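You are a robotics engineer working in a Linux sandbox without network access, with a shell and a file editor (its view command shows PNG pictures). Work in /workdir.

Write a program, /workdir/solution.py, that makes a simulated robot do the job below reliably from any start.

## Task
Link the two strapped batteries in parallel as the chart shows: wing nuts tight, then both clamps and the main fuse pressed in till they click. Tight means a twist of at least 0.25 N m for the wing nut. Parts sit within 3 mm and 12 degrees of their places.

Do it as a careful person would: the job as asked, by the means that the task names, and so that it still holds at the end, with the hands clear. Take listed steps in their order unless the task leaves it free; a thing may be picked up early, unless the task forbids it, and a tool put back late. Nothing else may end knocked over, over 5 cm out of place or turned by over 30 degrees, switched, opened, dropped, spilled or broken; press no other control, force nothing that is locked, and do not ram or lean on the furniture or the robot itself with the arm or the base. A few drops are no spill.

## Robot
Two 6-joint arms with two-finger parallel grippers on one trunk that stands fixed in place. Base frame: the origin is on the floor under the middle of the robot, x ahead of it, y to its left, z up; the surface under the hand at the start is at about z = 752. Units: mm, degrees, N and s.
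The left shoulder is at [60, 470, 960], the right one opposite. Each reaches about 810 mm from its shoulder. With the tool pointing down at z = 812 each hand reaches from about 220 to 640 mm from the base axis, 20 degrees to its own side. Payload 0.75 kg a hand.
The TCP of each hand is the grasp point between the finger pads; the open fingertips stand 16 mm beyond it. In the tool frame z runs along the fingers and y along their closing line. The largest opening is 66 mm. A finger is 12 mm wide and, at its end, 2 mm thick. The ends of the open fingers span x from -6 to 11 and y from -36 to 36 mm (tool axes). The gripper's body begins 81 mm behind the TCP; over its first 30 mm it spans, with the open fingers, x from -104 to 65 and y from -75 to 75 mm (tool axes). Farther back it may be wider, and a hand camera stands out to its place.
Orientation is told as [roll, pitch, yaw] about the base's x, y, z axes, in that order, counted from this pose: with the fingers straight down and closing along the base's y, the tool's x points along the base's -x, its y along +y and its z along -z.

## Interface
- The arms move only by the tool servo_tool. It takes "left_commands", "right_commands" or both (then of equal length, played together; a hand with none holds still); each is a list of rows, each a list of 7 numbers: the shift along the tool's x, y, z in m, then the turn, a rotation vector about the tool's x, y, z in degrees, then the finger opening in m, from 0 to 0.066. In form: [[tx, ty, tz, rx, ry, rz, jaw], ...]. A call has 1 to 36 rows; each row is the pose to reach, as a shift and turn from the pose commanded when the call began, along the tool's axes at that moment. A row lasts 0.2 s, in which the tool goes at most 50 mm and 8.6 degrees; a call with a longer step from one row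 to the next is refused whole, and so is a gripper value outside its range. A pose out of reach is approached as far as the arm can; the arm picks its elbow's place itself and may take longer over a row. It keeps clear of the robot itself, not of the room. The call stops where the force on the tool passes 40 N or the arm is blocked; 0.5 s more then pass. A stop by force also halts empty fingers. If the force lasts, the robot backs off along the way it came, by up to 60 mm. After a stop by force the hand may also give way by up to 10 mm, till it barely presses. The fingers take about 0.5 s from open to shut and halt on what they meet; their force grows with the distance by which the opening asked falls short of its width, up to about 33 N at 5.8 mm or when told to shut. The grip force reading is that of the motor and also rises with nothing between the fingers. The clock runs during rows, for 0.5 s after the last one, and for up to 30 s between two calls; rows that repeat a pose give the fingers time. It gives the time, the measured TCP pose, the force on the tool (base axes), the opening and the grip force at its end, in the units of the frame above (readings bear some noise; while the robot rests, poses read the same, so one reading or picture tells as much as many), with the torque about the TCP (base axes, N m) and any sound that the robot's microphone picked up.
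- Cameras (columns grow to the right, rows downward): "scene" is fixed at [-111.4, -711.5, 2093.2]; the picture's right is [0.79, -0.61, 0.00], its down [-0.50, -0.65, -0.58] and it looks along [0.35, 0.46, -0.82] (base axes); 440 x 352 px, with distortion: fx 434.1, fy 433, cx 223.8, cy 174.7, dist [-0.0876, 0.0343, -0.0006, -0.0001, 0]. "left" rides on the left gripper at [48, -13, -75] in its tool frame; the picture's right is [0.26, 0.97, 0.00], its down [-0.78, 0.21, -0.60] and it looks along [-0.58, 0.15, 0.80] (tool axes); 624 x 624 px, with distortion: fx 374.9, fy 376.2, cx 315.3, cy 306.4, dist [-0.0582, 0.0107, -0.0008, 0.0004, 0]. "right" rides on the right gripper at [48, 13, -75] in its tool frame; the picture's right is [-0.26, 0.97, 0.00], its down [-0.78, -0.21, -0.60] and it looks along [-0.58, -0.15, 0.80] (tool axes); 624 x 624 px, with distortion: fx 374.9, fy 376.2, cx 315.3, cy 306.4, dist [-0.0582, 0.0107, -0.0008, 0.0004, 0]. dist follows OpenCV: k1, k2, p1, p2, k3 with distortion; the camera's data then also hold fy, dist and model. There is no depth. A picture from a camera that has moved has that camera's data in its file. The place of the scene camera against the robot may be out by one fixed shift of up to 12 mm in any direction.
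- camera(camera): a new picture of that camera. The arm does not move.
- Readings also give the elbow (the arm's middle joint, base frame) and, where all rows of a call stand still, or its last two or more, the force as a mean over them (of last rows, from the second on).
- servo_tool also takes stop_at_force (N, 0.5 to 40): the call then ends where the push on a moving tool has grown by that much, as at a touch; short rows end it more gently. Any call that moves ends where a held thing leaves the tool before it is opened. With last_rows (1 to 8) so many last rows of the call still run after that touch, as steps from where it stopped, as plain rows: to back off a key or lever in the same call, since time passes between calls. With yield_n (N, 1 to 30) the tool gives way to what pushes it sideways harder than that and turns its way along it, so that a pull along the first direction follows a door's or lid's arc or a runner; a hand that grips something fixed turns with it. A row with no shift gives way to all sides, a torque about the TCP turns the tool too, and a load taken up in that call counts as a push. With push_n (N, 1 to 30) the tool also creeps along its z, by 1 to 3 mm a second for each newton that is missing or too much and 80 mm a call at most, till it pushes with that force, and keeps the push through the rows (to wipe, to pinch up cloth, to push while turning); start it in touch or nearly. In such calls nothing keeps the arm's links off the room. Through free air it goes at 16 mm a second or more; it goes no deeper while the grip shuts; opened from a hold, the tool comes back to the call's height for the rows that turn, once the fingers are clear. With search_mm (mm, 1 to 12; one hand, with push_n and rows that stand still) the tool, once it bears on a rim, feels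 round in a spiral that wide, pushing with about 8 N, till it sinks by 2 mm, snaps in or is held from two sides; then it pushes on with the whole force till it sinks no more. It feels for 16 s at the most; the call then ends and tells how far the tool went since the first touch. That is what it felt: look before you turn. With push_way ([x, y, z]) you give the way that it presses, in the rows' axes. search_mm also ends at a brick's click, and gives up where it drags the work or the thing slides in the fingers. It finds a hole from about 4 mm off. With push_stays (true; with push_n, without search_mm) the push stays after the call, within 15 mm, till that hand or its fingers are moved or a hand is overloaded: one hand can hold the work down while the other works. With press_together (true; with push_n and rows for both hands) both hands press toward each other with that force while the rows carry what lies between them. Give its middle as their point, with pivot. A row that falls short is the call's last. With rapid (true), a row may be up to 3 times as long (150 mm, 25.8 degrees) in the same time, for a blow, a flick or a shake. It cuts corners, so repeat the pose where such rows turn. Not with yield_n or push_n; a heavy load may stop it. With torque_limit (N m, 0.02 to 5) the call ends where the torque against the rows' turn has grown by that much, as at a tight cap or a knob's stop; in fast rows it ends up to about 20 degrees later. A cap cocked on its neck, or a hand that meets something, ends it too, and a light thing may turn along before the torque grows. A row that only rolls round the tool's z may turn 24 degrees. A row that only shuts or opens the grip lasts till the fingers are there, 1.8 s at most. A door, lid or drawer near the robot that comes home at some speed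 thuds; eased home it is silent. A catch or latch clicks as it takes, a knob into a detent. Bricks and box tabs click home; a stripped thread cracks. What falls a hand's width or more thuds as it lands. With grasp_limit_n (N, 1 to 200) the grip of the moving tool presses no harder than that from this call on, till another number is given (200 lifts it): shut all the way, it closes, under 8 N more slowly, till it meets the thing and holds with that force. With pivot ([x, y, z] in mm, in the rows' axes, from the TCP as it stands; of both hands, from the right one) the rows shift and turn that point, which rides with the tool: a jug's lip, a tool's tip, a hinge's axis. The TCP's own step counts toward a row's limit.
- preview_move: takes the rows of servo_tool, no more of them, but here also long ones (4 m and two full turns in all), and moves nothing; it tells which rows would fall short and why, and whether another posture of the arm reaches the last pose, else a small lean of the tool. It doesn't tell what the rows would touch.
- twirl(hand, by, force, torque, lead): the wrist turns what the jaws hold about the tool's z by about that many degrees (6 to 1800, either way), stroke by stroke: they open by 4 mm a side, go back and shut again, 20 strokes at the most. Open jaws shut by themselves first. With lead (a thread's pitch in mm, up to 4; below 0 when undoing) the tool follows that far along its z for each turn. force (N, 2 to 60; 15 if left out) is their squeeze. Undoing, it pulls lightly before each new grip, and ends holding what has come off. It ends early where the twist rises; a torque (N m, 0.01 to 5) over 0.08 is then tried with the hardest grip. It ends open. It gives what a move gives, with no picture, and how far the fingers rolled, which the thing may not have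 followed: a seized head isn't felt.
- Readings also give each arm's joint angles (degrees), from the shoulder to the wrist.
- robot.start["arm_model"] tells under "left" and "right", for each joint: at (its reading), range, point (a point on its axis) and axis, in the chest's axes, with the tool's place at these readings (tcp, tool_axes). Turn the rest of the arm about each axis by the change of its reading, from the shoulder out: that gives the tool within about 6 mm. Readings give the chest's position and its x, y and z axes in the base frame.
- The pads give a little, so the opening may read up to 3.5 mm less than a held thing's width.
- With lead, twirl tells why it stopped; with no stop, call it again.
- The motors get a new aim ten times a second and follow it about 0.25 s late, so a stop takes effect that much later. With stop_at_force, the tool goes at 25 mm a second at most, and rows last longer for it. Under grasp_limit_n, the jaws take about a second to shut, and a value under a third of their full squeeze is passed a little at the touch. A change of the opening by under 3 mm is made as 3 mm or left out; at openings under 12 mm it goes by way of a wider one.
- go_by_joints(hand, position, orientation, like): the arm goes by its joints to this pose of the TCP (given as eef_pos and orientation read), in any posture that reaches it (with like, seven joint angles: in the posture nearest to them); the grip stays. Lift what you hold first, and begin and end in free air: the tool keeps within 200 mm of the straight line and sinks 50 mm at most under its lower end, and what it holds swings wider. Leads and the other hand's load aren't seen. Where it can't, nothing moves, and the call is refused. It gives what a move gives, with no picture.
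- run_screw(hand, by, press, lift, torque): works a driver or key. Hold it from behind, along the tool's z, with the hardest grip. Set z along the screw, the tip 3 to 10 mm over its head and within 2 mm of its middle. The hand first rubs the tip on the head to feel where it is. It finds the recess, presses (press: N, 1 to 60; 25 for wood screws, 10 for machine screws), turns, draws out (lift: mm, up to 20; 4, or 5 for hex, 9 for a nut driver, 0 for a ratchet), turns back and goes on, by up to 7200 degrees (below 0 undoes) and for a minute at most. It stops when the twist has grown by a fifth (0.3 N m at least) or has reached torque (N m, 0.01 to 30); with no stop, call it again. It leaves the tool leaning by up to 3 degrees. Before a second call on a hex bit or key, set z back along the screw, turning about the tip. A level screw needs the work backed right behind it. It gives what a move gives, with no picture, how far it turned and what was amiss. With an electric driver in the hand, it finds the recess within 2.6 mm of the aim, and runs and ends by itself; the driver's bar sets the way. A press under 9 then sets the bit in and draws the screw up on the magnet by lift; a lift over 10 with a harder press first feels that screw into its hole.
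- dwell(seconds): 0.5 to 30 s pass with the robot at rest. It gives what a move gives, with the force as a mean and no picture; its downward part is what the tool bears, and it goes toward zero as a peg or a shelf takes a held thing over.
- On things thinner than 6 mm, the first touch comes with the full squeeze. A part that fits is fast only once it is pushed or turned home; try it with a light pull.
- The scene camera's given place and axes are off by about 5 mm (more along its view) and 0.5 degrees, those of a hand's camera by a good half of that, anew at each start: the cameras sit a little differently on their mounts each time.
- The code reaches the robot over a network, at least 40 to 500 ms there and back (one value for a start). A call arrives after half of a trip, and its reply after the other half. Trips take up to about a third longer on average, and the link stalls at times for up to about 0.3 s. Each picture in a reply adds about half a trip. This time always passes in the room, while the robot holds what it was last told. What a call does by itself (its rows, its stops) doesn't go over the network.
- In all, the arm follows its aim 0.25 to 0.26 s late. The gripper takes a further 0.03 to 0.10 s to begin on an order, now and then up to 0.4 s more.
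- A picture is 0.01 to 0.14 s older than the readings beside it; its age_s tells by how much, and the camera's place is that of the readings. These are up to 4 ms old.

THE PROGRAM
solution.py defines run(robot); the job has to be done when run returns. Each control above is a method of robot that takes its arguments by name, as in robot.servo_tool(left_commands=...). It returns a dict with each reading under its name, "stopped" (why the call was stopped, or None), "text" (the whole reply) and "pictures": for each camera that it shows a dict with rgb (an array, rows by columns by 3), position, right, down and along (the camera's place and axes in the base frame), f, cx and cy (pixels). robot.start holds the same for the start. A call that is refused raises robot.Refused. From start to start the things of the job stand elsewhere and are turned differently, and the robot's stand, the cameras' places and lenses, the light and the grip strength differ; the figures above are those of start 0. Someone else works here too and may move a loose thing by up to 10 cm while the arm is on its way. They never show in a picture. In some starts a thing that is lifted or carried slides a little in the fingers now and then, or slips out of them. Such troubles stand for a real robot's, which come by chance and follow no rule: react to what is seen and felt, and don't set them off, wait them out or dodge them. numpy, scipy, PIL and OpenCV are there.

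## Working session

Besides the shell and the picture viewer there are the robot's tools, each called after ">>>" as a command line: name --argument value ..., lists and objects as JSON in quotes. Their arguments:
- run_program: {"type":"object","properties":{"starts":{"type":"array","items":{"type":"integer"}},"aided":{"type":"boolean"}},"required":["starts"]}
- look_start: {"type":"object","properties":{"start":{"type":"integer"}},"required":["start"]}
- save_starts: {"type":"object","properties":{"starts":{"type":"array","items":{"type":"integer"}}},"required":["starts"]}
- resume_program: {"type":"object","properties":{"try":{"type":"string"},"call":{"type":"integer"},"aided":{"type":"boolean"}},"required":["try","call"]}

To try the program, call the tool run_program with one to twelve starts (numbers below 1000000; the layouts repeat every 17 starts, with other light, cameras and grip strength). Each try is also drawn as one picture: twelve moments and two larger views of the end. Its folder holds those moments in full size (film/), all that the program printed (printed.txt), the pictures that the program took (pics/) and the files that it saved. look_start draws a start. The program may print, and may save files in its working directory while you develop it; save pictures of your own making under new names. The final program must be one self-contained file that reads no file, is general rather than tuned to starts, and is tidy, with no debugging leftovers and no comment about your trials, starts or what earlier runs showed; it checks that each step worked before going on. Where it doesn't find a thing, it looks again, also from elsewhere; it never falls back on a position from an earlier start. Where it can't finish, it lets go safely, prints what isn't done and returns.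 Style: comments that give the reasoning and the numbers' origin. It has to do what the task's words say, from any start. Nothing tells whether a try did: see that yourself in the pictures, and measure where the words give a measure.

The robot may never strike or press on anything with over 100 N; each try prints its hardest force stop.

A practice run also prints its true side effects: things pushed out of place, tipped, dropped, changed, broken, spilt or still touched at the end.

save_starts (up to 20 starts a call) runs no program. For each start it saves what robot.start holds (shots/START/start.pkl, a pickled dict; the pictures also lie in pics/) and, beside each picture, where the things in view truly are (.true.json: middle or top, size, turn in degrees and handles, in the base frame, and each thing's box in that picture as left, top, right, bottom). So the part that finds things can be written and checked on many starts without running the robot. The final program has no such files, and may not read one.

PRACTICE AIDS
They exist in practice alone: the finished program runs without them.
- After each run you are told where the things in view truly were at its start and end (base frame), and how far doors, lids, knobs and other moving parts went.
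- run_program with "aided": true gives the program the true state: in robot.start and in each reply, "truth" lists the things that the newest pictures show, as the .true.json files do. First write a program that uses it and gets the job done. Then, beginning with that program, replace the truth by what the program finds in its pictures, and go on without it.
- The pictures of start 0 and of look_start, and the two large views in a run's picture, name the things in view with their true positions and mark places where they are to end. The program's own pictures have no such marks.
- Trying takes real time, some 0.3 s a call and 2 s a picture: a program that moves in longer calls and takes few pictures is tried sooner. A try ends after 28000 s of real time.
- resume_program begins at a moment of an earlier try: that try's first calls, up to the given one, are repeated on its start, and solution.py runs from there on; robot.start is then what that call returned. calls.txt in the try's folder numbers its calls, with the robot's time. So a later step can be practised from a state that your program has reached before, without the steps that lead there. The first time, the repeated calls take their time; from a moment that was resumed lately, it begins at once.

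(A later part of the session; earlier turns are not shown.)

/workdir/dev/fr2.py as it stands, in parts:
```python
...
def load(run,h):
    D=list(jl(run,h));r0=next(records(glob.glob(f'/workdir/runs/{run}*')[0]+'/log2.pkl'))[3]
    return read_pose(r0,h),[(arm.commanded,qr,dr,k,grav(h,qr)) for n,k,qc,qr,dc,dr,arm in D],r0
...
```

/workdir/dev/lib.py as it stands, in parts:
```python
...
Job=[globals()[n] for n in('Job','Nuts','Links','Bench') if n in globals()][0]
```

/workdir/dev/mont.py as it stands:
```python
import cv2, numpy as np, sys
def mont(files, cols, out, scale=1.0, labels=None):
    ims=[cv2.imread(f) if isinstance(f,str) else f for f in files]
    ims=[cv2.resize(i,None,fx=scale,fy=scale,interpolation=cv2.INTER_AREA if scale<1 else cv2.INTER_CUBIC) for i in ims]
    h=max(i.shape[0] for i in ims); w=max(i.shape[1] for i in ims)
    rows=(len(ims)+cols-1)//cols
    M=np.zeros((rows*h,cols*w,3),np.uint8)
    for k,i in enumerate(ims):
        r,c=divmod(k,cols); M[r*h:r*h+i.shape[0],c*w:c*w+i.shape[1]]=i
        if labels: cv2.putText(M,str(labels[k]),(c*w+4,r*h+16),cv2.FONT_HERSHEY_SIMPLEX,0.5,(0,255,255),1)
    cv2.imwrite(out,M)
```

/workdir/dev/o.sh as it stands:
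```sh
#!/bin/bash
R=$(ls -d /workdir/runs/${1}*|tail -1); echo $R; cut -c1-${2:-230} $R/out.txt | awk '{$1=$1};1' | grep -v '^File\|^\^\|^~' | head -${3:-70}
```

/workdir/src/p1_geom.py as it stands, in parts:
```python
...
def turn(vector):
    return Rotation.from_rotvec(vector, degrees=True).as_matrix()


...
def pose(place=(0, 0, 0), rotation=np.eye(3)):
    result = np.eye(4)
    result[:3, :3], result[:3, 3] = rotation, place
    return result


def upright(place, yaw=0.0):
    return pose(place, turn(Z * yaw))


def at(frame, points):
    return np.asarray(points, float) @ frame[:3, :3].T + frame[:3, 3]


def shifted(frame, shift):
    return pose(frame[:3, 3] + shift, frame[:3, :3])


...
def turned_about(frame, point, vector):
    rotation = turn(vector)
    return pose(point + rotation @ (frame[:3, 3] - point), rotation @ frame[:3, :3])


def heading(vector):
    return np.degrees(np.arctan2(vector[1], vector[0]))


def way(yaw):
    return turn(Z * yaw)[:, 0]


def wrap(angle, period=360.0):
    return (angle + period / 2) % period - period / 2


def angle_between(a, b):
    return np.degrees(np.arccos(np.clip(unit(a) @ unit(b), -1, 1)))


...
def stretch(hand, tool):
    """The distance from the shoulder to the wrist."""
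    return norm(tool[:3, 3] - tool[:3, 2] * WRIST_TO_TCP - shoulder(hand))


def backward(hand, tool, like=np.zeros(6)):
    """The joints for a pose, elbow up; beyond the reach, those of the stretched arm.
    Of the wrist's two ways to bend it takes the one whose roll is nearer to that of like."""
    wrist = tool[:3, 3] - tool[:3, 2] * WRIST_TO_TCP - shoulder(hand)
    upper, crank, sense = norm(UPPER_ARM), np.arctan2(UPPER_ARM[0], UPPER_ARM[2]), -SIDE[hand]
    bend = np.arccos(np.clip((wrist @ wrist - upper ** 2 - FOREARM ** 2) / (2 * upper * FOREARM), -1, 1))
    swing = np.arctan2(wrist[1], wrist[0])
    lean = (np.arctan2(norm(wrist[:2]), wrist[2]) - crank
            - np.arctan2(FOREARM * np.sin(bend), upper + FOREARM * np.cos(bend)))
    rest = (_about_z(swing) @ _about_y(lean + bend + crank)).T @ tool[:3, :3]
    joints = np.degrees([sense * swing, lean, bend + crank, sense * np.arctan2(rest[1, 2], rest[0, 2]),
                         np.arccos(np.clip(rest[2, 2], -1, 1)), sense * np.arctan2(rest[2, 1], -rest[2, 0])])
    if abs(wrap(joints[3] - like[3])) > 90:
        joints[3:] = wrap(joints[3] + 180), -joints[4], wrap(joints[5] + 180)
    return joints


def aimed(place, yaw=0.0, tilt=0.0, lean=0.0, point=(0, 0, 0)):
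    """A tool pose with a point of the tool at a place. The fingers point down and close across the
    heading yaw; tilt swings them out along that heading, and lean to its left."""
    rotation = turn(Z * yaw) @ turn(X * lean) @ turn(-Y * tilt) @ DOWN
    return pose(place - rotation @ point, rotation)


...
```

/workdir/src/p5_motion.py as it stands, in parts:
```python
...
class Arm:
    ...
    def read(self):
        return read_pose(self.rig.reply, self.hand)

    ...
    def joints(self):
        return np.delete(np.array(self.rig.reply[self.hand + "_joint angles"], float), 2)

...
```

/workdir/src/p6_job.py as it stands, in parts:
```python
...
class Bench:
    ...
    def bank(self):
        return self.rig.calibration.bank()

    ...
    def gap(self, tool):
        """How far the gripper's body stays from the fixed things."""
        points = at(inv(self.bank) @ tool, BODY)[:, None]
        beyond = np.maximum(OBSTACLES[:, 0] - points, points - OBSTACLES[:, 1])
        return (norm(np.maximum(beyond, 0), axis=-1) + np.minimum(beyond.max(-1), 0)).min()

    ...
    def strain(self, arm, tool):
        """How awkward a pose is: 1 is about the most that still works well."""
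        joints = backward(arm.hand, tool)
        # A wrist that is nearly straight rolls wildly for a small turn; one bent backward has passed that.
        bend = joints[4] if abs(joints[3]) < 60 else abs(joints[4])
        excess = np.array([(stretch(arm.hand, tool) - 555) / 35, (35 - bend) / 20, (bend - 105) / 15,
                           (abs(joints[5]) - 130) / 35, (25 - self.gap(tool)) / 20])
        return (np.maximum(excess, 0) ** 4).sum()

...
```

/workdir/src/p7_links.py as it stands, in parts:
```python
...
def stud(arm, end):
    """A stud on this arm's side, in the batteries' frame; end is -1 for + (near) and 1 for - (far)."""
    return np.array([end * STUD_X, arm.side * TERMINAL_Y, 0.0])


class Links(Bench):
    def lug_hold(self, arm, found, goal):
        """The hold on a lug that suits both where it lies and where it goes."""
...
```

```bash
cd /workdir; cat dev/e19.py dev/e20.py dev/x.py dev/wrench.py; ls runs | tail -12; cat runs/040_start0/printed.txt | tail -5
```

```text
from x import *
def main(job,r):
    a=job.right;r.strict=True;C=np.array([-2,0,16.]);J=36
    S=at(job.B,[135,-100,0.])+[.9,.9,0];sh=shoulder('right');hd=heading(S-sh);U,V=way(hd),way(hd+90);d=norm((S-sh)[:2])
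    def nut(l,side):
        v=a.look();t=near(r,'wing nut',S);an=(hd-t['yaw']+40)%180-40;f=turn(-Z*hd)@(at(a.tool,C)-S)+[0,side*J/2,-zb]
        m=v.find(NUT,[upright(S+Z*zb,t['yaw'])],spread(1.5,1.5,1.5,1,1,2))
        print(l,'finger',f,'miss',turn(-Z*hd)@(at(a.aim,C)-at(a.tool,C)),'a=%.0f'%an,t['yaw'],'F',turn(-Z*hd)@a.force,round(m.share,2),m.pose[:3,3]-S);return an
    zb=6.2;tilt=45;L=17*(d/660)**2
    def P(s,u,v,h):
        t=aimed((0,0,0),hd,tilt);t=shifted(t,S+Z*(zb+h)+u*U-at(t,C));return turned_about(t,sh,Z*np.degrees((v-s*J/2)/(d+u)))
    def go(*w,speed=10,free=False): job.rig.play({a:a.rows([P(*p) for p in w],speed=speed,jaw=J)},free=free)
    POKE=(1,-13,11.5,13),(1,-3,11.5,13),(1,14,9-.55*L,13)
    SWEEP=(-1,12,-11,15),(-1,-13,L-1,15),(-1,-13,L+8,15),(-1,-12,L+8,15),(-1,-4,12+.6*L,15),(-1,-19,12,17),(1,-21,11.5,17),(1,-20,11.5,17)
    go(*SWEEP[-2:],speed=14,free=True)
    for k in range(5):
        go(*POKE,*SWEEP,free=True);zb-=.625;nut(k,1)
    for k in range(6):
        go(*POKE,speed=8);an=nut('poke',1)
        if abs(an+25)>12: break
        go(*SWEEP,free=True);an=nut('sweep',1);zb=max(zb-.625,1.5)
        if an<50: break
from x import *
def main(job,r):
    a=job.right;r.strict=False;G=np.array([3,0,10.])
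    S=at(job.B,[135,-100,0.])+[.9,.9,0];sh=shoulder('right');hd=heading(S-sh);U,V=way(hd),way(hd+90);d=norm((S-sh)[:2]);zb=2.6
    def nut(l):
        v=a.look();t=near(r,'wing nut',S);an=(hd-t['yaw']+40)%180-40
        print(l,'a=%.0f'%an,'G',turn(-Z*hd)@(at(a.tool,G)-S),'psi %.1f'%(hd-heading(a.tool[:3,1])+90),'F',turn(-Z*hd)@a.force,'T',a.torque,a.opening,'lag',backward('right',a.commanded)-backward('right',a.read));return an
    def P(psi,h,tilt=45):
        t=aimed((0,0,0),hd-psi,tilt);return shifted(t,S+Z*(zb+h)-at(t,G))
    a.go(shifted(a.tool,V*8),jaw=50);a.go(shifted(a.aim,Z*25));a.go(P(-35,45));a.go(P(-35,20),speed=10);a.settle(P(-35,20),G);nut('open')
    a.grip(0);nut('shut')
    for psi in range(-27,30,8):
        job.rig.play({a:a.rows([P(psi,20)],spin=4)},free=False);nut(psi)
    a.grip(50);nut('open')
from harness import *
FLIP=np.diag([-1,1,-1.])
def held_lug(a,v,colour,guess):
    m=v.find(LUGS[colour],[v.tool@guess],in_axes(spread(2,1,2,3,4,2),v.tool[:3,:3]))
    L=inv(v.tool)@m.pose;print('held',round(m.share,2),L[:3,3],turn_of(L[:3,:3]@FLIP));v.screens.append((LUGS[colour],inv(v.camera)@m.pose,1.))
    return L
def local(job,v,p):
    B=shifted(job.bank,0*Z);m=v.find(BATTERIES,[B],carried(spread(1,1,1,.25,.25,.4),B[:3,3]-at(B,p)))
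    print('local',round(m.share,2),int(m.count),at(m.pose,p)-at(B,p));return m.pose
def tr(r,name): return [(t['centre'],t['yaw'],t['tilt']) for t in r.things(name)]
def st(a,label=''): print(label,'tool',a.tool[:3,3],'cmd-read',change_to(a.read,a.commanded),'F',a.force,'open',a.opening)
def near(r,name,p): return min(r.things(name),key=lambda t:norm(np.array(t['centre'])-p))
def tip(p,yaw,tilt=0,toward=None,x=4.):
    t=aimed((0,0,0),yaw,tilt,toward);return shifted(t,np.array(p,float)-t[:3,:3]@[x,0,16])
def held(a,v,shape,guess,sig=(1.5,1,1.5,2,4,3)):
    m=v.find(shape,[v.tool@guess],in_axes(spread(*sig),v.tool[:3,:3]))
    L=inv(v.tool)@m.pose;print('held',round(m.share,2),L[:3,3],'chg',change_to(guess,L));v.screens.append((shape,inv(v.camera)@m.pose,1.))
    return L
def snd(a): return a.rig.reply['text']
from lib import *
# nut surface samples
wing=np.array(((5.3,11.2),(12,22.9),(18.9,22.9),(18.65,11.55),(7,1.3)),np.float32)
g=np.array([(x,z) for x in np.arange(5,19,.25) for z in np.arange(1,23,.35)]);g=g[[cv2.pointPolygonTest(wing,(float(x),float(z)),False)>=0 for x,z in g]]
g=np.r_[g,np.concatenate([np.linspace(wing[i],wing[(i+1)%5],40) for i in range(5)])]
W=np.concatenate([np.c_[e*g[:,0],np.full(len(g),y),g[:,1]] for e in(1,-1) for y in(1.9,-1.9)])
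H=np.array([(8.5*np.cos(t),8.5*np.sin(t),z) for t in np.arange(0,6.28,.05) for z in np.arange(0,11.3,.7)])
def width(tool,a,lean=.05):
    P=at(inv(tool),np.r_[W@turn(-Z*a).T,H]);dz=16-P[:,2]
    ok=(dz>0)&(P[:,0]>-2-.37*dz)&(P[:,0]<10+.165*dz)
    if not ok.any(): return 0,0
    l,r=(P[ok,1]-lean*dz[ok]).max(),(-P[ok,1]-lean*dz[ok]).max();return l+r,(l-r)/2
def tool(tilt,roll,u,h):
    t=aimed((0,0,0),0,tilt)@pose(rotation=turn(Z*roll));return shifted(t,np.array([u,0,h])-at(t,[3,0,10]))
def low(t,w): return min(at(t,[x,s*(w/2+4),16])[2] for x in(-2,10) for s in(1,-1))
if __name__=='__main__':
  A=np.arange(60,216,6)
  for tilt in(55,):
    for roll in(-40,-20,0,20,40,60):
      print('tilt',tilt,'roll',roll,'trace %.0f'%(90-heading(tool(tilt,roll,0,0)[:3,1])),'   a:',' '.join('%4d'%a for a in A))
      for u,h in((0,20),(0,16),(4,16),(8,16),(8,19),(-5,16),(-11,16)):
        t=tool(tilt,roll,u,h);w=np.array([width(t,a)[0] for a in np.r_[A-3,A[-1]+3]])
        print('  u%3d h%3d low %4.1f          '%(u,h,low(t,w.max())),' '.join('%4.0f'%x for x in -np.diff(w)/np.radians(6)))
038_start15
038_start16
038_start2
038_start3
038_start4
038_start6
038_start8
039_start16
040_start0
040_start14
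040_start16
040_start2
```

```bash
cd /workdir; ls runs/040_start0 | grep -v '^im_' ; dev/o.sh 040_start0 170 120 | tail -75
```

```text
calls.txt
film
film.png
log2.pkl
out.txt
pics
printed.txt
solution.py
states.pkl
/workdir/runs/040_start0
[10 t11] first 0.9 381.05
[22 t26] calibrated left 4 [ 0.01 -0.01 -0.06 -3.05 1.17 1.76] [-1.36 -0.17 2.7 0.02 -0.06 -0.14] [421.08 79.19 922.23]
[26 t32] first 0.89 345.62
[38 t48] calibrated right 4 [ 0.66 0.58 -0.64 -0.43 -0.16 2.62] [-2.45 -0.01 2.76 -0. -0.19 0.15] [417.28 73.56 920.56]
[39 t51] == red
[42 t53] scan red lug [(0.85, array([ 268., -234.])), (0.82, array([ 349., -420.])), (0.25, array([ 616., -243.])), (-0.09, array([ 456., -241.]))]
[45 t60] again red lug 15 [(0.68, array([ 1.6, 1.7, 2.7, 0.4, -0.1, 0.4])), (0.32, array([-6.5, 6.6, 1.1, 0.1, 0.7, -1.6]))]
[48 t64] take 0.65 76.28 [ 0.02 -0.47 0.81 0.08 0.01 -0.05]
[50 t66] at grasp [-0.95 -0.1 -0.24 0.01 0.41 0.37] [ 8.1 20.3 132.3 13.3 35.6 -146.8] [-5.1 -0.5 4.7]
[51 t67] opening 12.7
[54 t70] held 0.76 66 [-0.72 0.59 -0.56 -0.29 0.57 -0.16] 12.7
[58 t78] held 0.83 73 [-0. -0.01 -0.87 -0.64 2.07 -0.05] 12.7
[58 t78] near 0.63 65 [ 1.96 -1.27 -0.13]
[58 t78] ring [ 1.02 0.75 23.24] [-1.71 -0.27 -0.27] [ 61.5 26.7 71.6 8.8 74.2 -51.7] 525.29
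[65 t85] held 0.78 67 [-0.51 0.11 -1.91 -0.09 5.6 0.3 ] 12.7
[65 t85] near 0.64 59 [ 1.84 -1.18 0.16]
[65 t85] ring [-0.87 0.46 10.56] [-5.24 -1.63 -0.78] [ 61.1 25.9 75.9 10.3 69.5 -52.8] 513.6
[72 t98] second 0.83 99.29 [ 2.54 0.76 0.71 2.91 -1.92 -0.43]
[75 t100] take 0.71 84.08 [ 0.15 -0.18 -0.38 0.34 -0. -0.4 ]
[76 t102] at grasp [ 0.06 -0.18 0.41 -0.22 -0.07 0.03] [ 47.8 9.9 101.3 13.5 66.2 -84.5] [2. 1.1 6.8]
[77 t103] opening 12.9
[80 t105] held 0.73 72 [-0.39 -0.39 -1.29 1.35 3.01 -2.29] 12.9
[83 t107] held 0.76 76 [ 0.03 -0.02 -0.17 0.15 0.16 0.02] 12.9
[83 t107] near 0.6 41 [1.2 1.98 0.21]
[83 t107] ring [-0.31 -1.41 22.49] [0.34 0.21 0.01] [ 49.9 2.8 106.6 15.8 63.6 -76. ] 408.64
[88 t113] held 0.75 75 [ 0.03 0.05 -0.19 0. 0.29 0.12] 12.9
[88 t113] near 0.6 39 [1.42 2.1 1.11]
[88 t113] ring [-0.77 0.02 8.95] [ 0.07 -0.3 0.07] [ 49.8 3. 109. 16.3 60.4 -76.9] 398.68
[92 t120] == black
[95 t122] scan black lug [(0.81, array([303., 565.])), (0.72, array([280., 364.])), (0.17, array([567., 377.])), (-0.06, array([457., 398.]))]
[98 t128] again black lug 15 [(0.54, array([ 0.5, -1. , 2.5, 0.1, 0.3, 0.5]))]
[101 t132] take 0.72 85.35 [-0. 0.38 0.25 -0.06 -0.01 0.04]
[103 t134] at grasp [-0.3 -0.08 -0.01 0.03 0.16 -0.12] [ -32.9 19.4 139.3 45.6 31.9 -140.7] [-1. -2.6 1. ]
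[104 t135] opening 12.7
[107 t137] held 0.78 67 [-1.28 0.03 -0.33 0.59 0.23 0.4 ] 12.7
[111 t146] held 0.73 63 [ 0.07 -0.03 -0.49 0.34 1.13 0.68] 12.7
[111 t146] near 0.56 19 [0.55 1.83 0.89]
[111 t146] ring [ 0.36 -0.88 19.11] [ 0.91 0.26 -0.6 ] [ 26.8 38.3 54.2 18.4 69.9 -47.2] 563.8
[118 t153] held 0.69 60 [-0.31 0.01 -0.47 -0.28 1.55 0.25] 12.7
[118 t153] near 0.47 16 [0.34 2. 1.33]
[118 t153] ring [ 1.6 0.73 12.22] [ 1.63 0.07 -0.11] [ 26.6 37.8 56.8 19.1 67. -47.6] 558.99
[123 t159] held 0.76 65 [-0.35 0.02 -0.77 0.15 2.19 -0.02] 12.7
[123 t159] near 0.51 18 [0.37 2.17 1.27]
[123 t159] ring [-0.2 -1.05 9.26] [1.99 0.86 0.22] [ 26.1 36.7 59.6 20.9 64.6 -48.7] 552.92
[130 t170] second 0.43 27.36 [-3.36 -4.32 -0.63 2.85 -1.86 2.15]
[133 t172] take 0.61 71.75 [ 4.3 4.86 0.6 -2.14 0.51 -0.95]
[136 t175] at grasp [-0.09 -0.09 -0.38 0.29 -0.2 -0.08] [ 41.1 38.5 65.8 16.1 33.2 -25.8] [1.1 0.4 4.7]
[137 t176] opening 10.8
[140 t178] held 0.78 62 [-0.6 0.34 -0.19 0.32 0.89 0.83] 10.8
[143 t181] held 0.86 68 [ 0.04 0.05 -0.04 -0.2 0.1 -0.2 ] 10.8
[143 t181] near 0.74 89 [ 0.57 -1.3 -0.48]
[143 t181] ring [-1.96 -0.03 22.05] [-0.19 0.16 0.31] [ 36.6 42.1 56.3 29. 41.4 -43.2] 561.02
[150 t188] held 0.86 68 [-0.04 -0.06 0.11 -0.17 -0.09 0.01] 10.8
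[150 t188] near 0.71 46 [ 0.25 -1.55 -0.36]
[150 t188] ring [0.63 0.55 9.43] [-0. -0.2 0.05] [ 36.7 42.8 57.5 29.7 39.1 -44.4] 558.53
[154 t194] == done
[154 t194] real 273
```

View /workdir/runs/040_start0/film.png

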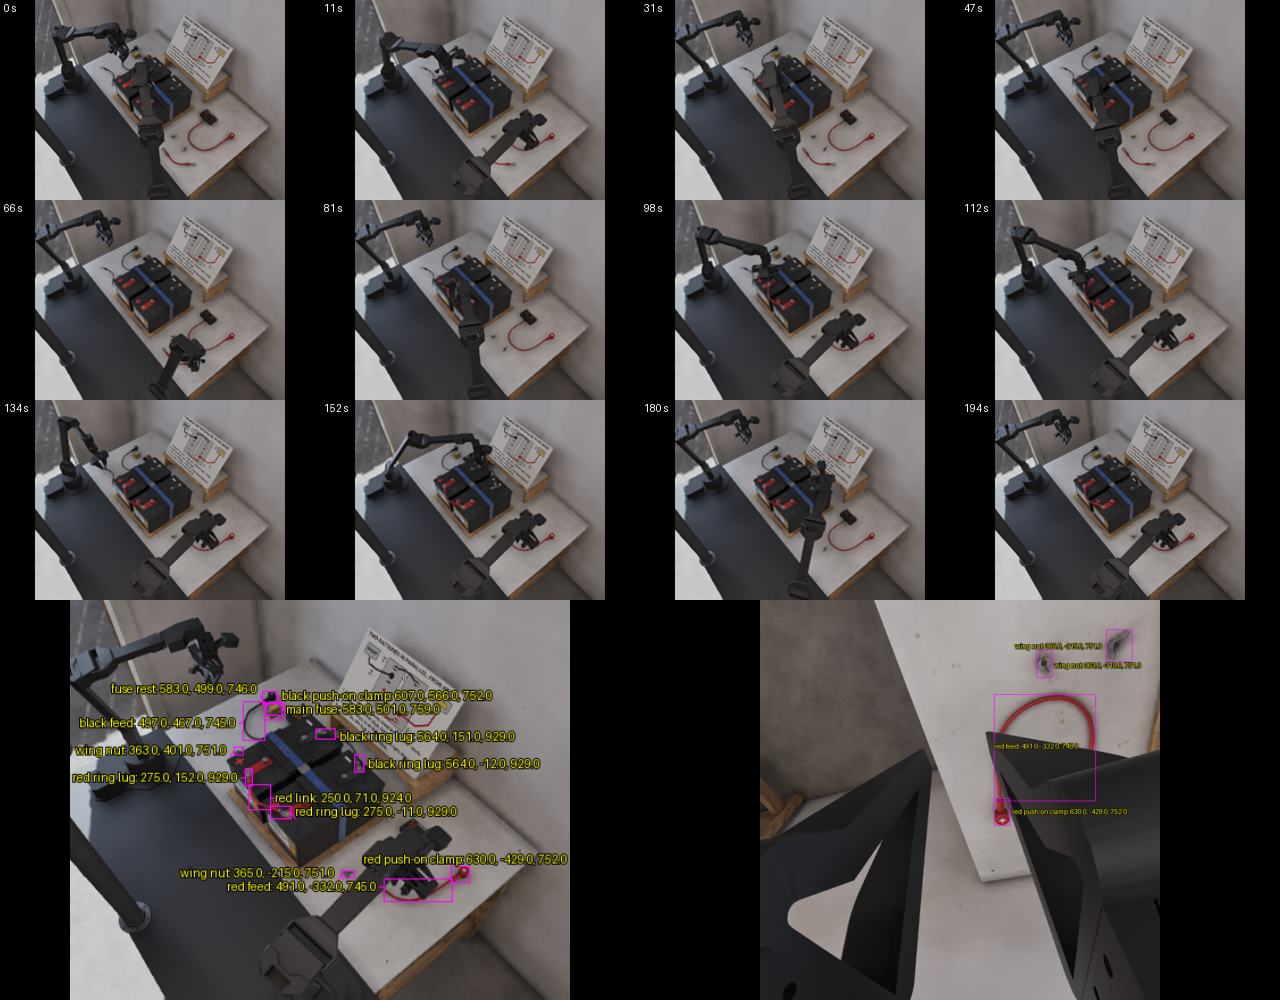

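```bash
cd /workdir; ls shots | tr '\n' ' '; ls shots/0 shots/0/pics; python3 - <<'E'
import json,glob,pickle
t=json.load(open(glob.glob('shots/0/**/*scene.true.json',recursive=True)[0]))
t=t if isinstance(t,list) else t.get('things',t)
for x in t: print({k:v for k,v in x.items() if k not in('box',)})
print(pickle.load(open('dev/banks.pkl','rb')))
E
```

```text
0 1 10 11 12 13 14 15 16 2 3 4 5 6 7 8 9 shots/0:
pics
start.pkl

shots/0/pics:
000_left.json
000_left.png
000_left.true.json
000_right.json
000_right.png
000_right.true.json
000_scene.json
000_scene.png
000_scene.true.json
{'name': 'red ring lug', 'centre': [266.0, -259.0, 746.0], 'size': [62.0, 21.0, 13.0], 'yaw': -95.0, 'tilt': 0, 'foot_top_z': [740.0, 753.0]}
{'name': 'red ring lug', 'centre': [331.0, -409.0, 746.0], 'size': [62.0, 21.0, 13.0], 'yaw': 141.0, 'tilt': 0, 'foot_top_z': [740.0, 753.0]}
{'name': 'black ring lug', 'centre': [315.0, 541.0, 746.0], 'size': [62.0, 21.0, 13.0], 'yaw': -69.0, 'tilt': 0, 'foot_top_z': [740.0, 753.0]}
{'name': 'black ring lug', 'centre': [296.0, 379.0, 746.0], 'size': [62.0, 21.0, 13.0], 'yaw': 55.0, 'tilt': 0, 'foot_top_z': [740.0, 753.0]}
{'name': 'wing nut', 'centre': [365.0, -215.0, 751.0], 'size': [38.0, 17.0, 23.0], 'yaw': -33.0, 'tilt': 0, 'foot_top_z': [740.0, 763.0]}
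{'name': 'wing nut', 'centre': [363.0, -319.0, 751.0], 'size': [38.0, 17.0, 23.0], 'yaw': 14.0, 'tilt': 0, 'foot_top_z': [740.0, 763.0]}
{'name': 'red push-on clamp', 'centre': [630.0, -429.0, 752.0], 'size': [60.0, 32.0, 24.0], 'yaw': 174.0, 'tilt': 0, 'foot_top_z': [740.0, 764.0]}
{'name': 'wing nut', 'centre': [411.0, 356.0, 751.0], 'size': [38.0, 17.0, 23.0], 'yaw': -22.0, 'tilt': 0, 'foot_top_z': [740.0, 763.0]}
{'name': 'wing nut', 'centre': [363.0, 401.0, 751.0], 'size': [38.0, 17.0, 23.0], 'yaw': 5.0, 'tilt': 0, 'foot_top_z': [740.0, 763.0]}
{'name': 'black push-on clamp', 'centre': [607.0, 566.0, 752.0], 'size': [60.0, 32.0, 24.0], 'yaw': 5.0, 'tilt': 0, 'foot_top_z': [740.0, 764.0]}
{'name': 'main fuse', 'centre': [583.0, 501.0, 759.0], 'size': [58.0, 22.0, 22.0], 'yaw': -3.0, 'tilt': 9, 'foot_top_z': [746.0, 771.0]}
{'name': 'red link', 'centre': [275.0, -344.0, 745.0], 'corners': [[263.0, -291.0, 746.0], [306.0, -389.0, 746.0], [306.0, -389.0, 746.0], [263.0, -291.0, 746.0]], 'top_z': 746.0}
{0: array([4.18789569e+02, 7.36111914e+01, 9.21961331e+02, 3.55908517e-01]), 1: array([ 4.71589251e+02,  2.25772058e+01,  9.22048162e+02, -9.00999043e-01]), 2: array([453.78991847, -74.25439243, 922.01999281,   1.82256217]), 3: array([ 4.73931081e+02, -7.84200868e+01,  9.21979004e+02, -3.98098326e-01]), 4: array([ 5.08545354e+02,  5.94924131e+01,  9.21946983e+02, -8.60876873e-01]), 5: array([424.10823723,  63.80300164, 921.95085591,  -1.981317  ]), 6: array([ 4.23685375e+02,  7.19956677e+01,  9.21986827e+02, -2.13887910e-01]), 7: array([419.33123086,  71.65177097, 922.08729061,   1.45748165]), 8: array([4.62570768e+02, 1.19538150e+02, 9.22054051e+02, 1.65492214e-01]), 9: array([414.92733893,  68.68263205, 922.05103301,  -1.09493288]), 10: array([456.41496293, 108.97348453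, 921.93568206,  -2.4130709 ]), 11: array([468.07627731, -83.33316537, 922.01255192,  -1.29717911]), 12: array([470.90539146,  22.21938676, 922.34572172,  -1.46775551]), 13: array([ 4.72093074e+02,  1.96743046e+01,  9.21902918e+02, -9.00853758e-01]), 14: array([465.16936678, 101.61351858, 922.09644531,  -2.63359184]), 15: array([ 5.22821473e+02,  7.13319235e+01,  9.22064911e+02, -1.29121113e-01]), 16: array([ 4.02078436e+02, -2.17431982e+01,  9.21990141e+02,  5.91776462e-01])}
```

```bash
cd /workdir; cat > dev/layouts.py <<'E'
from lib import *
BANKS=pickle.load(open('/workdir/dev/banks.pkl','rb'))
def things(s):
    out=[]
    for f in glob.glob(f'/workdir/shots/{s}/pics/*.true.json'):
        t=json.load(open(f));t=t if isinstance(t,list) else t.get('things',t)
        for x in t:
            if not any(x['name']==y['name'] and norm(np.array(x['centre'])-y['centre'])<5 for y in out): out.append(x)
    return out
def fake(s):
    st=pickle.load(open(f'/workdir/shots/{s}/start.pkl','rb'))
    class R: start=st
    j=Job(R);j.rig.calibration.state[24:28]=BANKS[s];return j
if __name__=='__main__':
  for s in range(17):
    T=things(s);b=BANKS[s]
    def f(n): return ' '.join('(%d,%d,%d)'%(t['centre'][0],t['centre'][1],t.get('yaw',0)) for t in T if t['name']==n)
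    print(s,'B(%d,%d)'%tuple(b[:2]),'RL',f('red ring lug'),'BL',f('black ring lug'),'N',f('wing nut'),'RC',f('red push-on clamp'),'BC',f('black push-on clamp'),'F',f('main fuse'))
  print({t['name'] for s in range(17) for t in things(s)})
E
python3 dev/layouts.py
```

```text
0 B(418,73) RL (266,-259,-95) (331,-409,141) BL (315,541,-69) (296,379,55) N (365,-215,-33) (363,-319,14) (411,356,-22) (363,401,5) RC (630,-429,174) BC (607,566,5) F (583,501,-3)
1 B(471,22) RL (307,-295,-101) (355,-451,135) BL (295,517,-57) (308,354,67) N (542,-240,10) (416,-371,12) (437,287,-30) (450,444,-19) RC (644,-511,-173) BC  F (636,436,1)
2 B(453,-74) RL (364,-407,-104) (404,-566,132) BL (324,412,-53) (350,251,71) N (431,-415,30) (289,-345,38) (482,190,-2) (409,189,-13) RC (634,-577,-180) BC (620,457,-8) F (568,318,-5)
3 B(473,-78) RL (303,-359,-119) (299,-522,116) BL (354,440,-64) (349,277,60) N (435,-404,-18) (482,-343,18) (402,182,-1) (317,214,18) RC (674,-619,-176) BC (648,418,3) F (608,357,4)
4 B(508,59) RL (371,-254,-123) (357,-417,113) BL (352,489,-61) (354,325,63) N (472,-232,-17) (533,-205,19) (462,331,15) (433,444,-8) RC (708,-445,-174) BC (702,568,5) F (626,444,3)
5 B(424,63) RL (274,-265,-111) (293,-427,125) BL (296,502,-71) (272,341,53) N (396,-261,7) (449,-179,-19) (343,395,19) (381,432,0) RC (601,-466,-178) BC (583,578,1) F (584,501,-2)
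6 B(423,71) RL (298,-217,-125) (277,-379,111) BL (313,536,-81) (260,381,43) N (478,-213,28) (377,-204,51) (352,398,-22) (495,429,25) RC (653,-460,173) BC (585,598,-8) F (575,496,11)
7 B(419,71) RL (271,-277,-107) (302,-438,129) BL (258,510,-53) (282,349,71) N (353,-237,-18) (341,-288,-15) (340,327,-13) (486,455,15) RC (620,-440,178) BC (621,562,1) F (566,501,3)
8 B(462,119) RL (321,-178,-128) (294,-339,108) BL (321,599,-68) (305,437,56) N (492,-154,-34) (350,-274,39) (392,384,-20) (455,451,27) RC (652,-398,-178) BC (643,611,6) F (626,544,-6)
9 B(414,68) RL (283,-250,-123) (269,-413,113) BL (273,515,-67) (260,352,57) N (346,-251,5) (464,-189,-18) (371,344,14) (419,396,-8) RC (607,-436,-176) BC (597,587,-3) F (560,477,4)
10 B(456,108) RL (366,-228,-102) (410,-386,134) BL (319,562,-49) (354,402,75) N (310,-131,24) (518,-154,48) (453,360,18) (426,440,-4) RC (666,-359,-172) BC (623,625,3) F (553,397,15)
11 B(468,-83) RL (316,-365,-113) (331,-527,123) BL (391,412,-86) (326,262,39) N (436,-362,-28) (532,-468,22) (290,196,-27) (348,169,45) RC (676,-544,174) BC (619,450,6) F (608,349,1)
12 B(470,22) RL (298,-245,-109) (324,-406,127) BL (324,440,-58) (336,277,66) N (529,-317,6) (490,-239,-19) (433,329,26) (533,439,-20) RC (677,-481,-175) BC (616,487,-2) F (564,285,5)
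13 B(472,19) RL (296,-269,-120) (291,-432,116) BL (362,480,-77) (321,322,47) N (524,-259,31) (547,-357,3) (390,362,-6) (466,295,-19) RC (646,-478,-179) BC (651,551,0) F (656,441,5)
14 B(465,101) RL (332,-189,-106) (366,-349,130) BL (311,579,-52) (340,418,72) N (389,-151,22) (450,-172,13) (480,425,22) RC (686,-364,174) BC (606,629,-6) F 
15 B(522,71) RL (384,-225,-115) (393,-388,121) BL (349,504,-43) (403,350,81) N (491,-220,-6) (481,-293,47) (603,326,10) (480,374,47) RC (723,-402,-174) BC  F (654,485,-31)
16 B(402,-21) RL (290,-340,-120) (284,-503,115) BL (337,461,-77) (294,304,47) N (379,-304,-31) (295,-418,30) (428,278,-14) (397,334,-5) RC (621,-500,180) BC  F (588,402,28)
{'black ring lug', 'black push-on clamp', 'red push-on clamp', 'red link', 'red ring lug', 'black feed', 'fuse rest', 'wing nut', 'black link', 'main fuse'}
```

```bash
cd /workdir; python3 - <<'E'
import re
p='src/p1_geom.py';s=open(p).read()
s=s.replace('def backward(hand, tool, like=np.zeros(6)):','def backward(hand, tool, like=None):')
s=s.replace('''    Of the wrist's two ways to bend it takes the one whose roll is nearer to that of like."""''','''    The wrist bends forward, unless the joints given as like show that it has turned over."""''')
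s=s.replace('    if abs(wrap(joints[3] - like[3])) > 90:','    if like is not None and abs(wrap(joints[3] - like[3])) > 90:')
open(p,'w').write(s)
p='src/p6_job.py';s=open(p).read()
old=s[s.index('        joints = backward(arm.hand, tool)\n        # A wrist'):s.index('        return (np.maximum(excess, 0) ** 4).sum()')]
new='''        joints = backward(arm.hand, tool)
        # A wrist that is nearly straight rolls wildly for a small turn.
        excess = np.array([(stretch(arm.hand, tool) - 555) / 35, (35 - joints[4]) / 20, (joints[4] - 105) / 15,
                           (abs(joints[5]) - 130) / 35, (25 - self.gap(tool)) / 20, (joints[2] - 145) / 25])
'''
s=s.replace(old,new);open(p,'w').write(s)
E
python3 -c "
import pickle;st=pickle.load(open('/workdir/shots/0/start.pkl','rb'));print([j['range'] for j in st['arm_model']['left']['joints']] if 'joints' in st['arm_model']['left'] else st['arm_model']['left'])"
cat > dev/t8.py <<'E'
from layouts import *
def hold(tilt, lean):
    tool = aimed(LUG_GRIP, 0, tilt, lean, PAD)
    lowest = at(tool, box(FINGER_TIP_X, (-9, 9), (FINGER_TIP_Z,)))[:, 2].min()
    return shifted(tool, Z * (0.3 - lowest))
for s in range(17):
    j=fake(s);T=things(s)
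    for name,arm,oth,end in(('red',j.right,j.left,-1),('black',j.left,j.right,1)):
        chord=heading(j.bank[:3,1]*oth.side);goal=upright(at(j.bank,stud(arm,end)),chord+LINK_SWING+LUG_SPLAY)
        t=[t for t in T if t['name']==name+' ring lug' and abs(wrap(t['yaw']-heading(goal[:3,0])))<85][0]
        f=upright(np.r_[(np.array(t['centre'])-20.5*way(t['yaw']))[:2],740.6],t['yaw'])
        def cost(o):
            h=hold(*o[:2]);return j.strain(arm,f@h),j.strain(arm,shifted(goal,Z*14)@pose(rotation=turn(-Y*o[2]))@h)
        o=min([(a,b,c) for a in range(0,53,3) for b in(0,-5,5,-10,10) for c in(0,5,10)],key=lambda o:sum(cost(o))+(o[1]/15)**2+(o[0]/100)**2+(o[2]/10)**2)
        h=hold(*o[:2]);g=shifted(goal,Z*14)@pose(rotation=turn(-Y*o[2]))@h
        if max(cost(o))>.15: print(s,name,o,np.round(cost(o),2),backward(arm.hand,f@h).round(),int(j.gap(f@h)),int(stretch(arm.hand,g)),int(j.gap(g)))
        g2=upright(at(j.bank,stud(oth,end)),chord+180-LUG_SPLAY);f2=turned_about(g2,goal[:3,3],Z*LINK_SWING);h=j.lug_hold(oth,f2,g2);g=shifted(g2,Z*14)@h
        if j.strain(oth,g)>.3: print('   ',s,name,'2nd',round(j.strain(oth,g),2),backward(oth.hand,g).round(),int(stretch(oth.hand,g)),int(j.gap(g)),int(stretch(oth.hand,f2@h)),int(j.gap(f2@h)),round(angle_between(h[:3,2],-Z)))
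E
cd dev; python3 t8.py
```

```text
{'at': [49.33, 4.02, 0.0, 69.56, -0.01, 107.63, 49.18], 'range': [[-175.0, 175.0], [-104.0, 70.0], [0.0, 0.0], [2.0, 178.0], [-175.0, 175.0], [-105.0, 126.0], [-175.0, 175.0]], 'point': [[60.0, 470.0, -48.0], [60.0, 470.0, 0.0], [60.0, 470.0, 0.0], [112.4, 409.0, 295.1], [237.5, 263.5, 351.6], [300.0, 190.7, 379.9], [298.6, 192.4, 275.1]], 'axis': [[0.0, 0.0, -1.0], [0.7584, 0.6518, 0.0], [0.0, 0.0, 0.0], [0.7584, 0.6518, 0.0], [-0.6252, 0.7275, -0.2826], [0.7584, 0.6518, 0.0001], [0.0137, -0.0161, 0.9998]], 'slides': [False, False, False, False, False, False, False], 'tcp': [297.3, 194.0, 180.2], 'tool_axes': [[-0.9999, 0.0016, 0.013], [0.0018, 0.9999, 0.0161], [-0.0129, 0.0161, -0.9998]]}
1 black (45, -5, 5) [0.63 0.11] [ -46.   28.  143.   64.   49. -161.] 30 575 22
2 black (51, 10, 0) [0.38 0.02] [-20.  33. 157. 122.  57. 156.] 17 568 21
3 black (51, 10, 5) [2.02 0.45] [-26.  32. 145.  95.  51. 172.] 17 583 20
4 black (51, -5, 5) [0.46 0.46] [ -36.   33.  134.   70.   54. -159.] 19 583 25
    4 black 2nd 2.42 [ 33.  59.  29.  24.  44. -43.] 598 17 568 3 53
7 black (21, 0, 0) [0.27 0.08] [ -31.   13.  156.   67.   23. -149.] 55 566 14
    8 black 2nd 2.89 [ 40.  60.  27.  17.  43. -34.] 600 17 575 3 53
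    10 black 2nd 0.88 [ 38.  54.  39.  27.  41. -35.] 588 24 560 6 52
11 black (51, 0, 10) [0.3  0.91] [ -17.   37.  122.   63.   58. -156.] 20 589 20
12 black (51, 10, 0) [0.67 0.  ] [-30.  32. 153. 104.  53. 161.] 17 548 21
13 black (51, -5, 0) [0.19 0.08] [ -31.   36.  125.   56.   60. -153.] 19 573 23
14 black (36, 0, 0) [0.22 0.04] [ -48.   25.  138.   59.   42. -154.] 43 570 22
    14 black 2nd 0.65 [ 38.  53.  41.  23.  38. -36.] 586 20 559 5 52
15 black (51, 10, 0) [1.06 0.06] [-38.  32. 150. 108.  52. 165.] 17 571 21
    15 black 2nd 11.35 [ 33.  68.  11.  22.  52. -40.] 619 17 588 3 53
```

```bash
cd /workdir; python3 - <<'E'
p='src/p6_job.py';s=open(p).read()
old=s[s.index('        # A wrist that is nearly straight'):s.index('        return (np.maximum(excess, 0) ** 4).sum()')]
new='''        roll = wrap(joints[3] + joints[5]) - joints[3]          # as the last joint gets there from the middle
        # A wrist that is nearly straight rolls wildly for a small turn.
        excess = np.array([(stretch(arm.hand, tool) - 555) / 35, (35 - joints[4]) / 20, (joints[4] - 105) / 15,
                           (abs(roll) - 135) / 30, (25 - self.gap(tool)) / 20, (joints[2] - 145) / 25])
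'''
s=s.replace(old,new);open(p,'w').write(s)
E
cat > dev/t8.py <<'E'
from layouts import *
def hold(tilt, lean,x):
    tool = aimed(np.array([x,0,5.8]), 0, tilt, lean, PAD)
    lowest = at(tool, box(FINGER_TIP_X, (-9, 9), (FINGER_TIP_Z,)))[:, 2].min()
    return shifted(tool, Z * (0.3 - lowest))
def best(j,arm,f,goal,l):
    H={(a,b):hold(a,b,25) for a in range(0,55,3) for b in(0,-5,5,-10,10)}
    def place(o,h=14): return shifted(goal,Z*h)@pose(rotation=turn(-Y*o[2]))@H[o[:2]]
    P={k:j.strain(arm,f@h) for k,h in H.items()}
    def cost(o): return P[o[:2]],j.strain(arm,place(o))
    o=min([k+(c,) for k in H for c in(0,5,10,15)],key=lambda o:sum(cost(o))+(o[1]/15)**2+(o[0]/100)**2+(o[2]/15)**2)
    h=H[o[:2]];g=place(o)
    if max(cost(o))>.3: print(s,l,o,np.round(cost(o),2),backward(arm.hand,f@h).round(),int(stretch(arm.hand,f@h)),int(j.gap(f@h)),'|',int(stretch(arm.hand,g)),int(j.gap(g)))
for s in range(17):
    j=fake(s);T=things(s)
    for name,arm,oth,end in(('red',j.right,j.left,-1),('black',j.left,j.right,1)):
        chord=heading(j.bank[:3,1]*oth.side);goal=upright(at(j.bank,stud(arm,end)),chord+LINK_SWING+LUG_SPLAY)
        t=[t for t in T if t['name']==name+' ring lug' and abs(wrap(t['yaw']-heading(goal[:3,0])))<85][0]
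        f=upright(np.r_[(np.array(t['centre'])-20.5*way(t['yaw']))[:2],740.6],t['yaw'])
        best(j,arm,f,goal,name)
        g2=upright(at(j.bank,stud(oth,end)),chord+180-LUG_SPLAY);f2=turned_about(g2,goal[:3,3],Z*LINK_SWING);best(j,oth,f2,g2,name+' 2nd')
E
cd dev; time python3 t8.py
```

```text
2 black (39, -5, 15) [0.64 0.36] [ -14.   23.  151.   98.   38. -162.] 211 37 | 582 24
3 black (51, -5, 15) [0.6  0.74] [ -26.   33.  138.   78.   53. -161.] 273 19 | 585 12
4 black 2nd (51, -5, 10) [0.7  0.41] [ 36.  50.  48.  19.  33. -30.] 574 7 | 582 16
8 black 2nd (51, -5, 10) [0.86 0.42] [ 43.  51.  45.   9.  33. -18.] 580 7 | 582 16
11 black (54, 0, 10) [0.4  0.53] [ -18.   38.  121.   64.   61. -158.] 347 14 | 583 14
15 black (45, -5, 15) [0.51 0.53] [ -36.   28.  143.   87.   45. -160.] 246 30 | 584 24
15 black 2nd (51, -10, 15) [2.03 1.08] [ 37.  56.  36.  11.  37. -27.] 591 5 | 587 9
real	0m11.578s
user	0m11.538s
sys	0m0.081s
```

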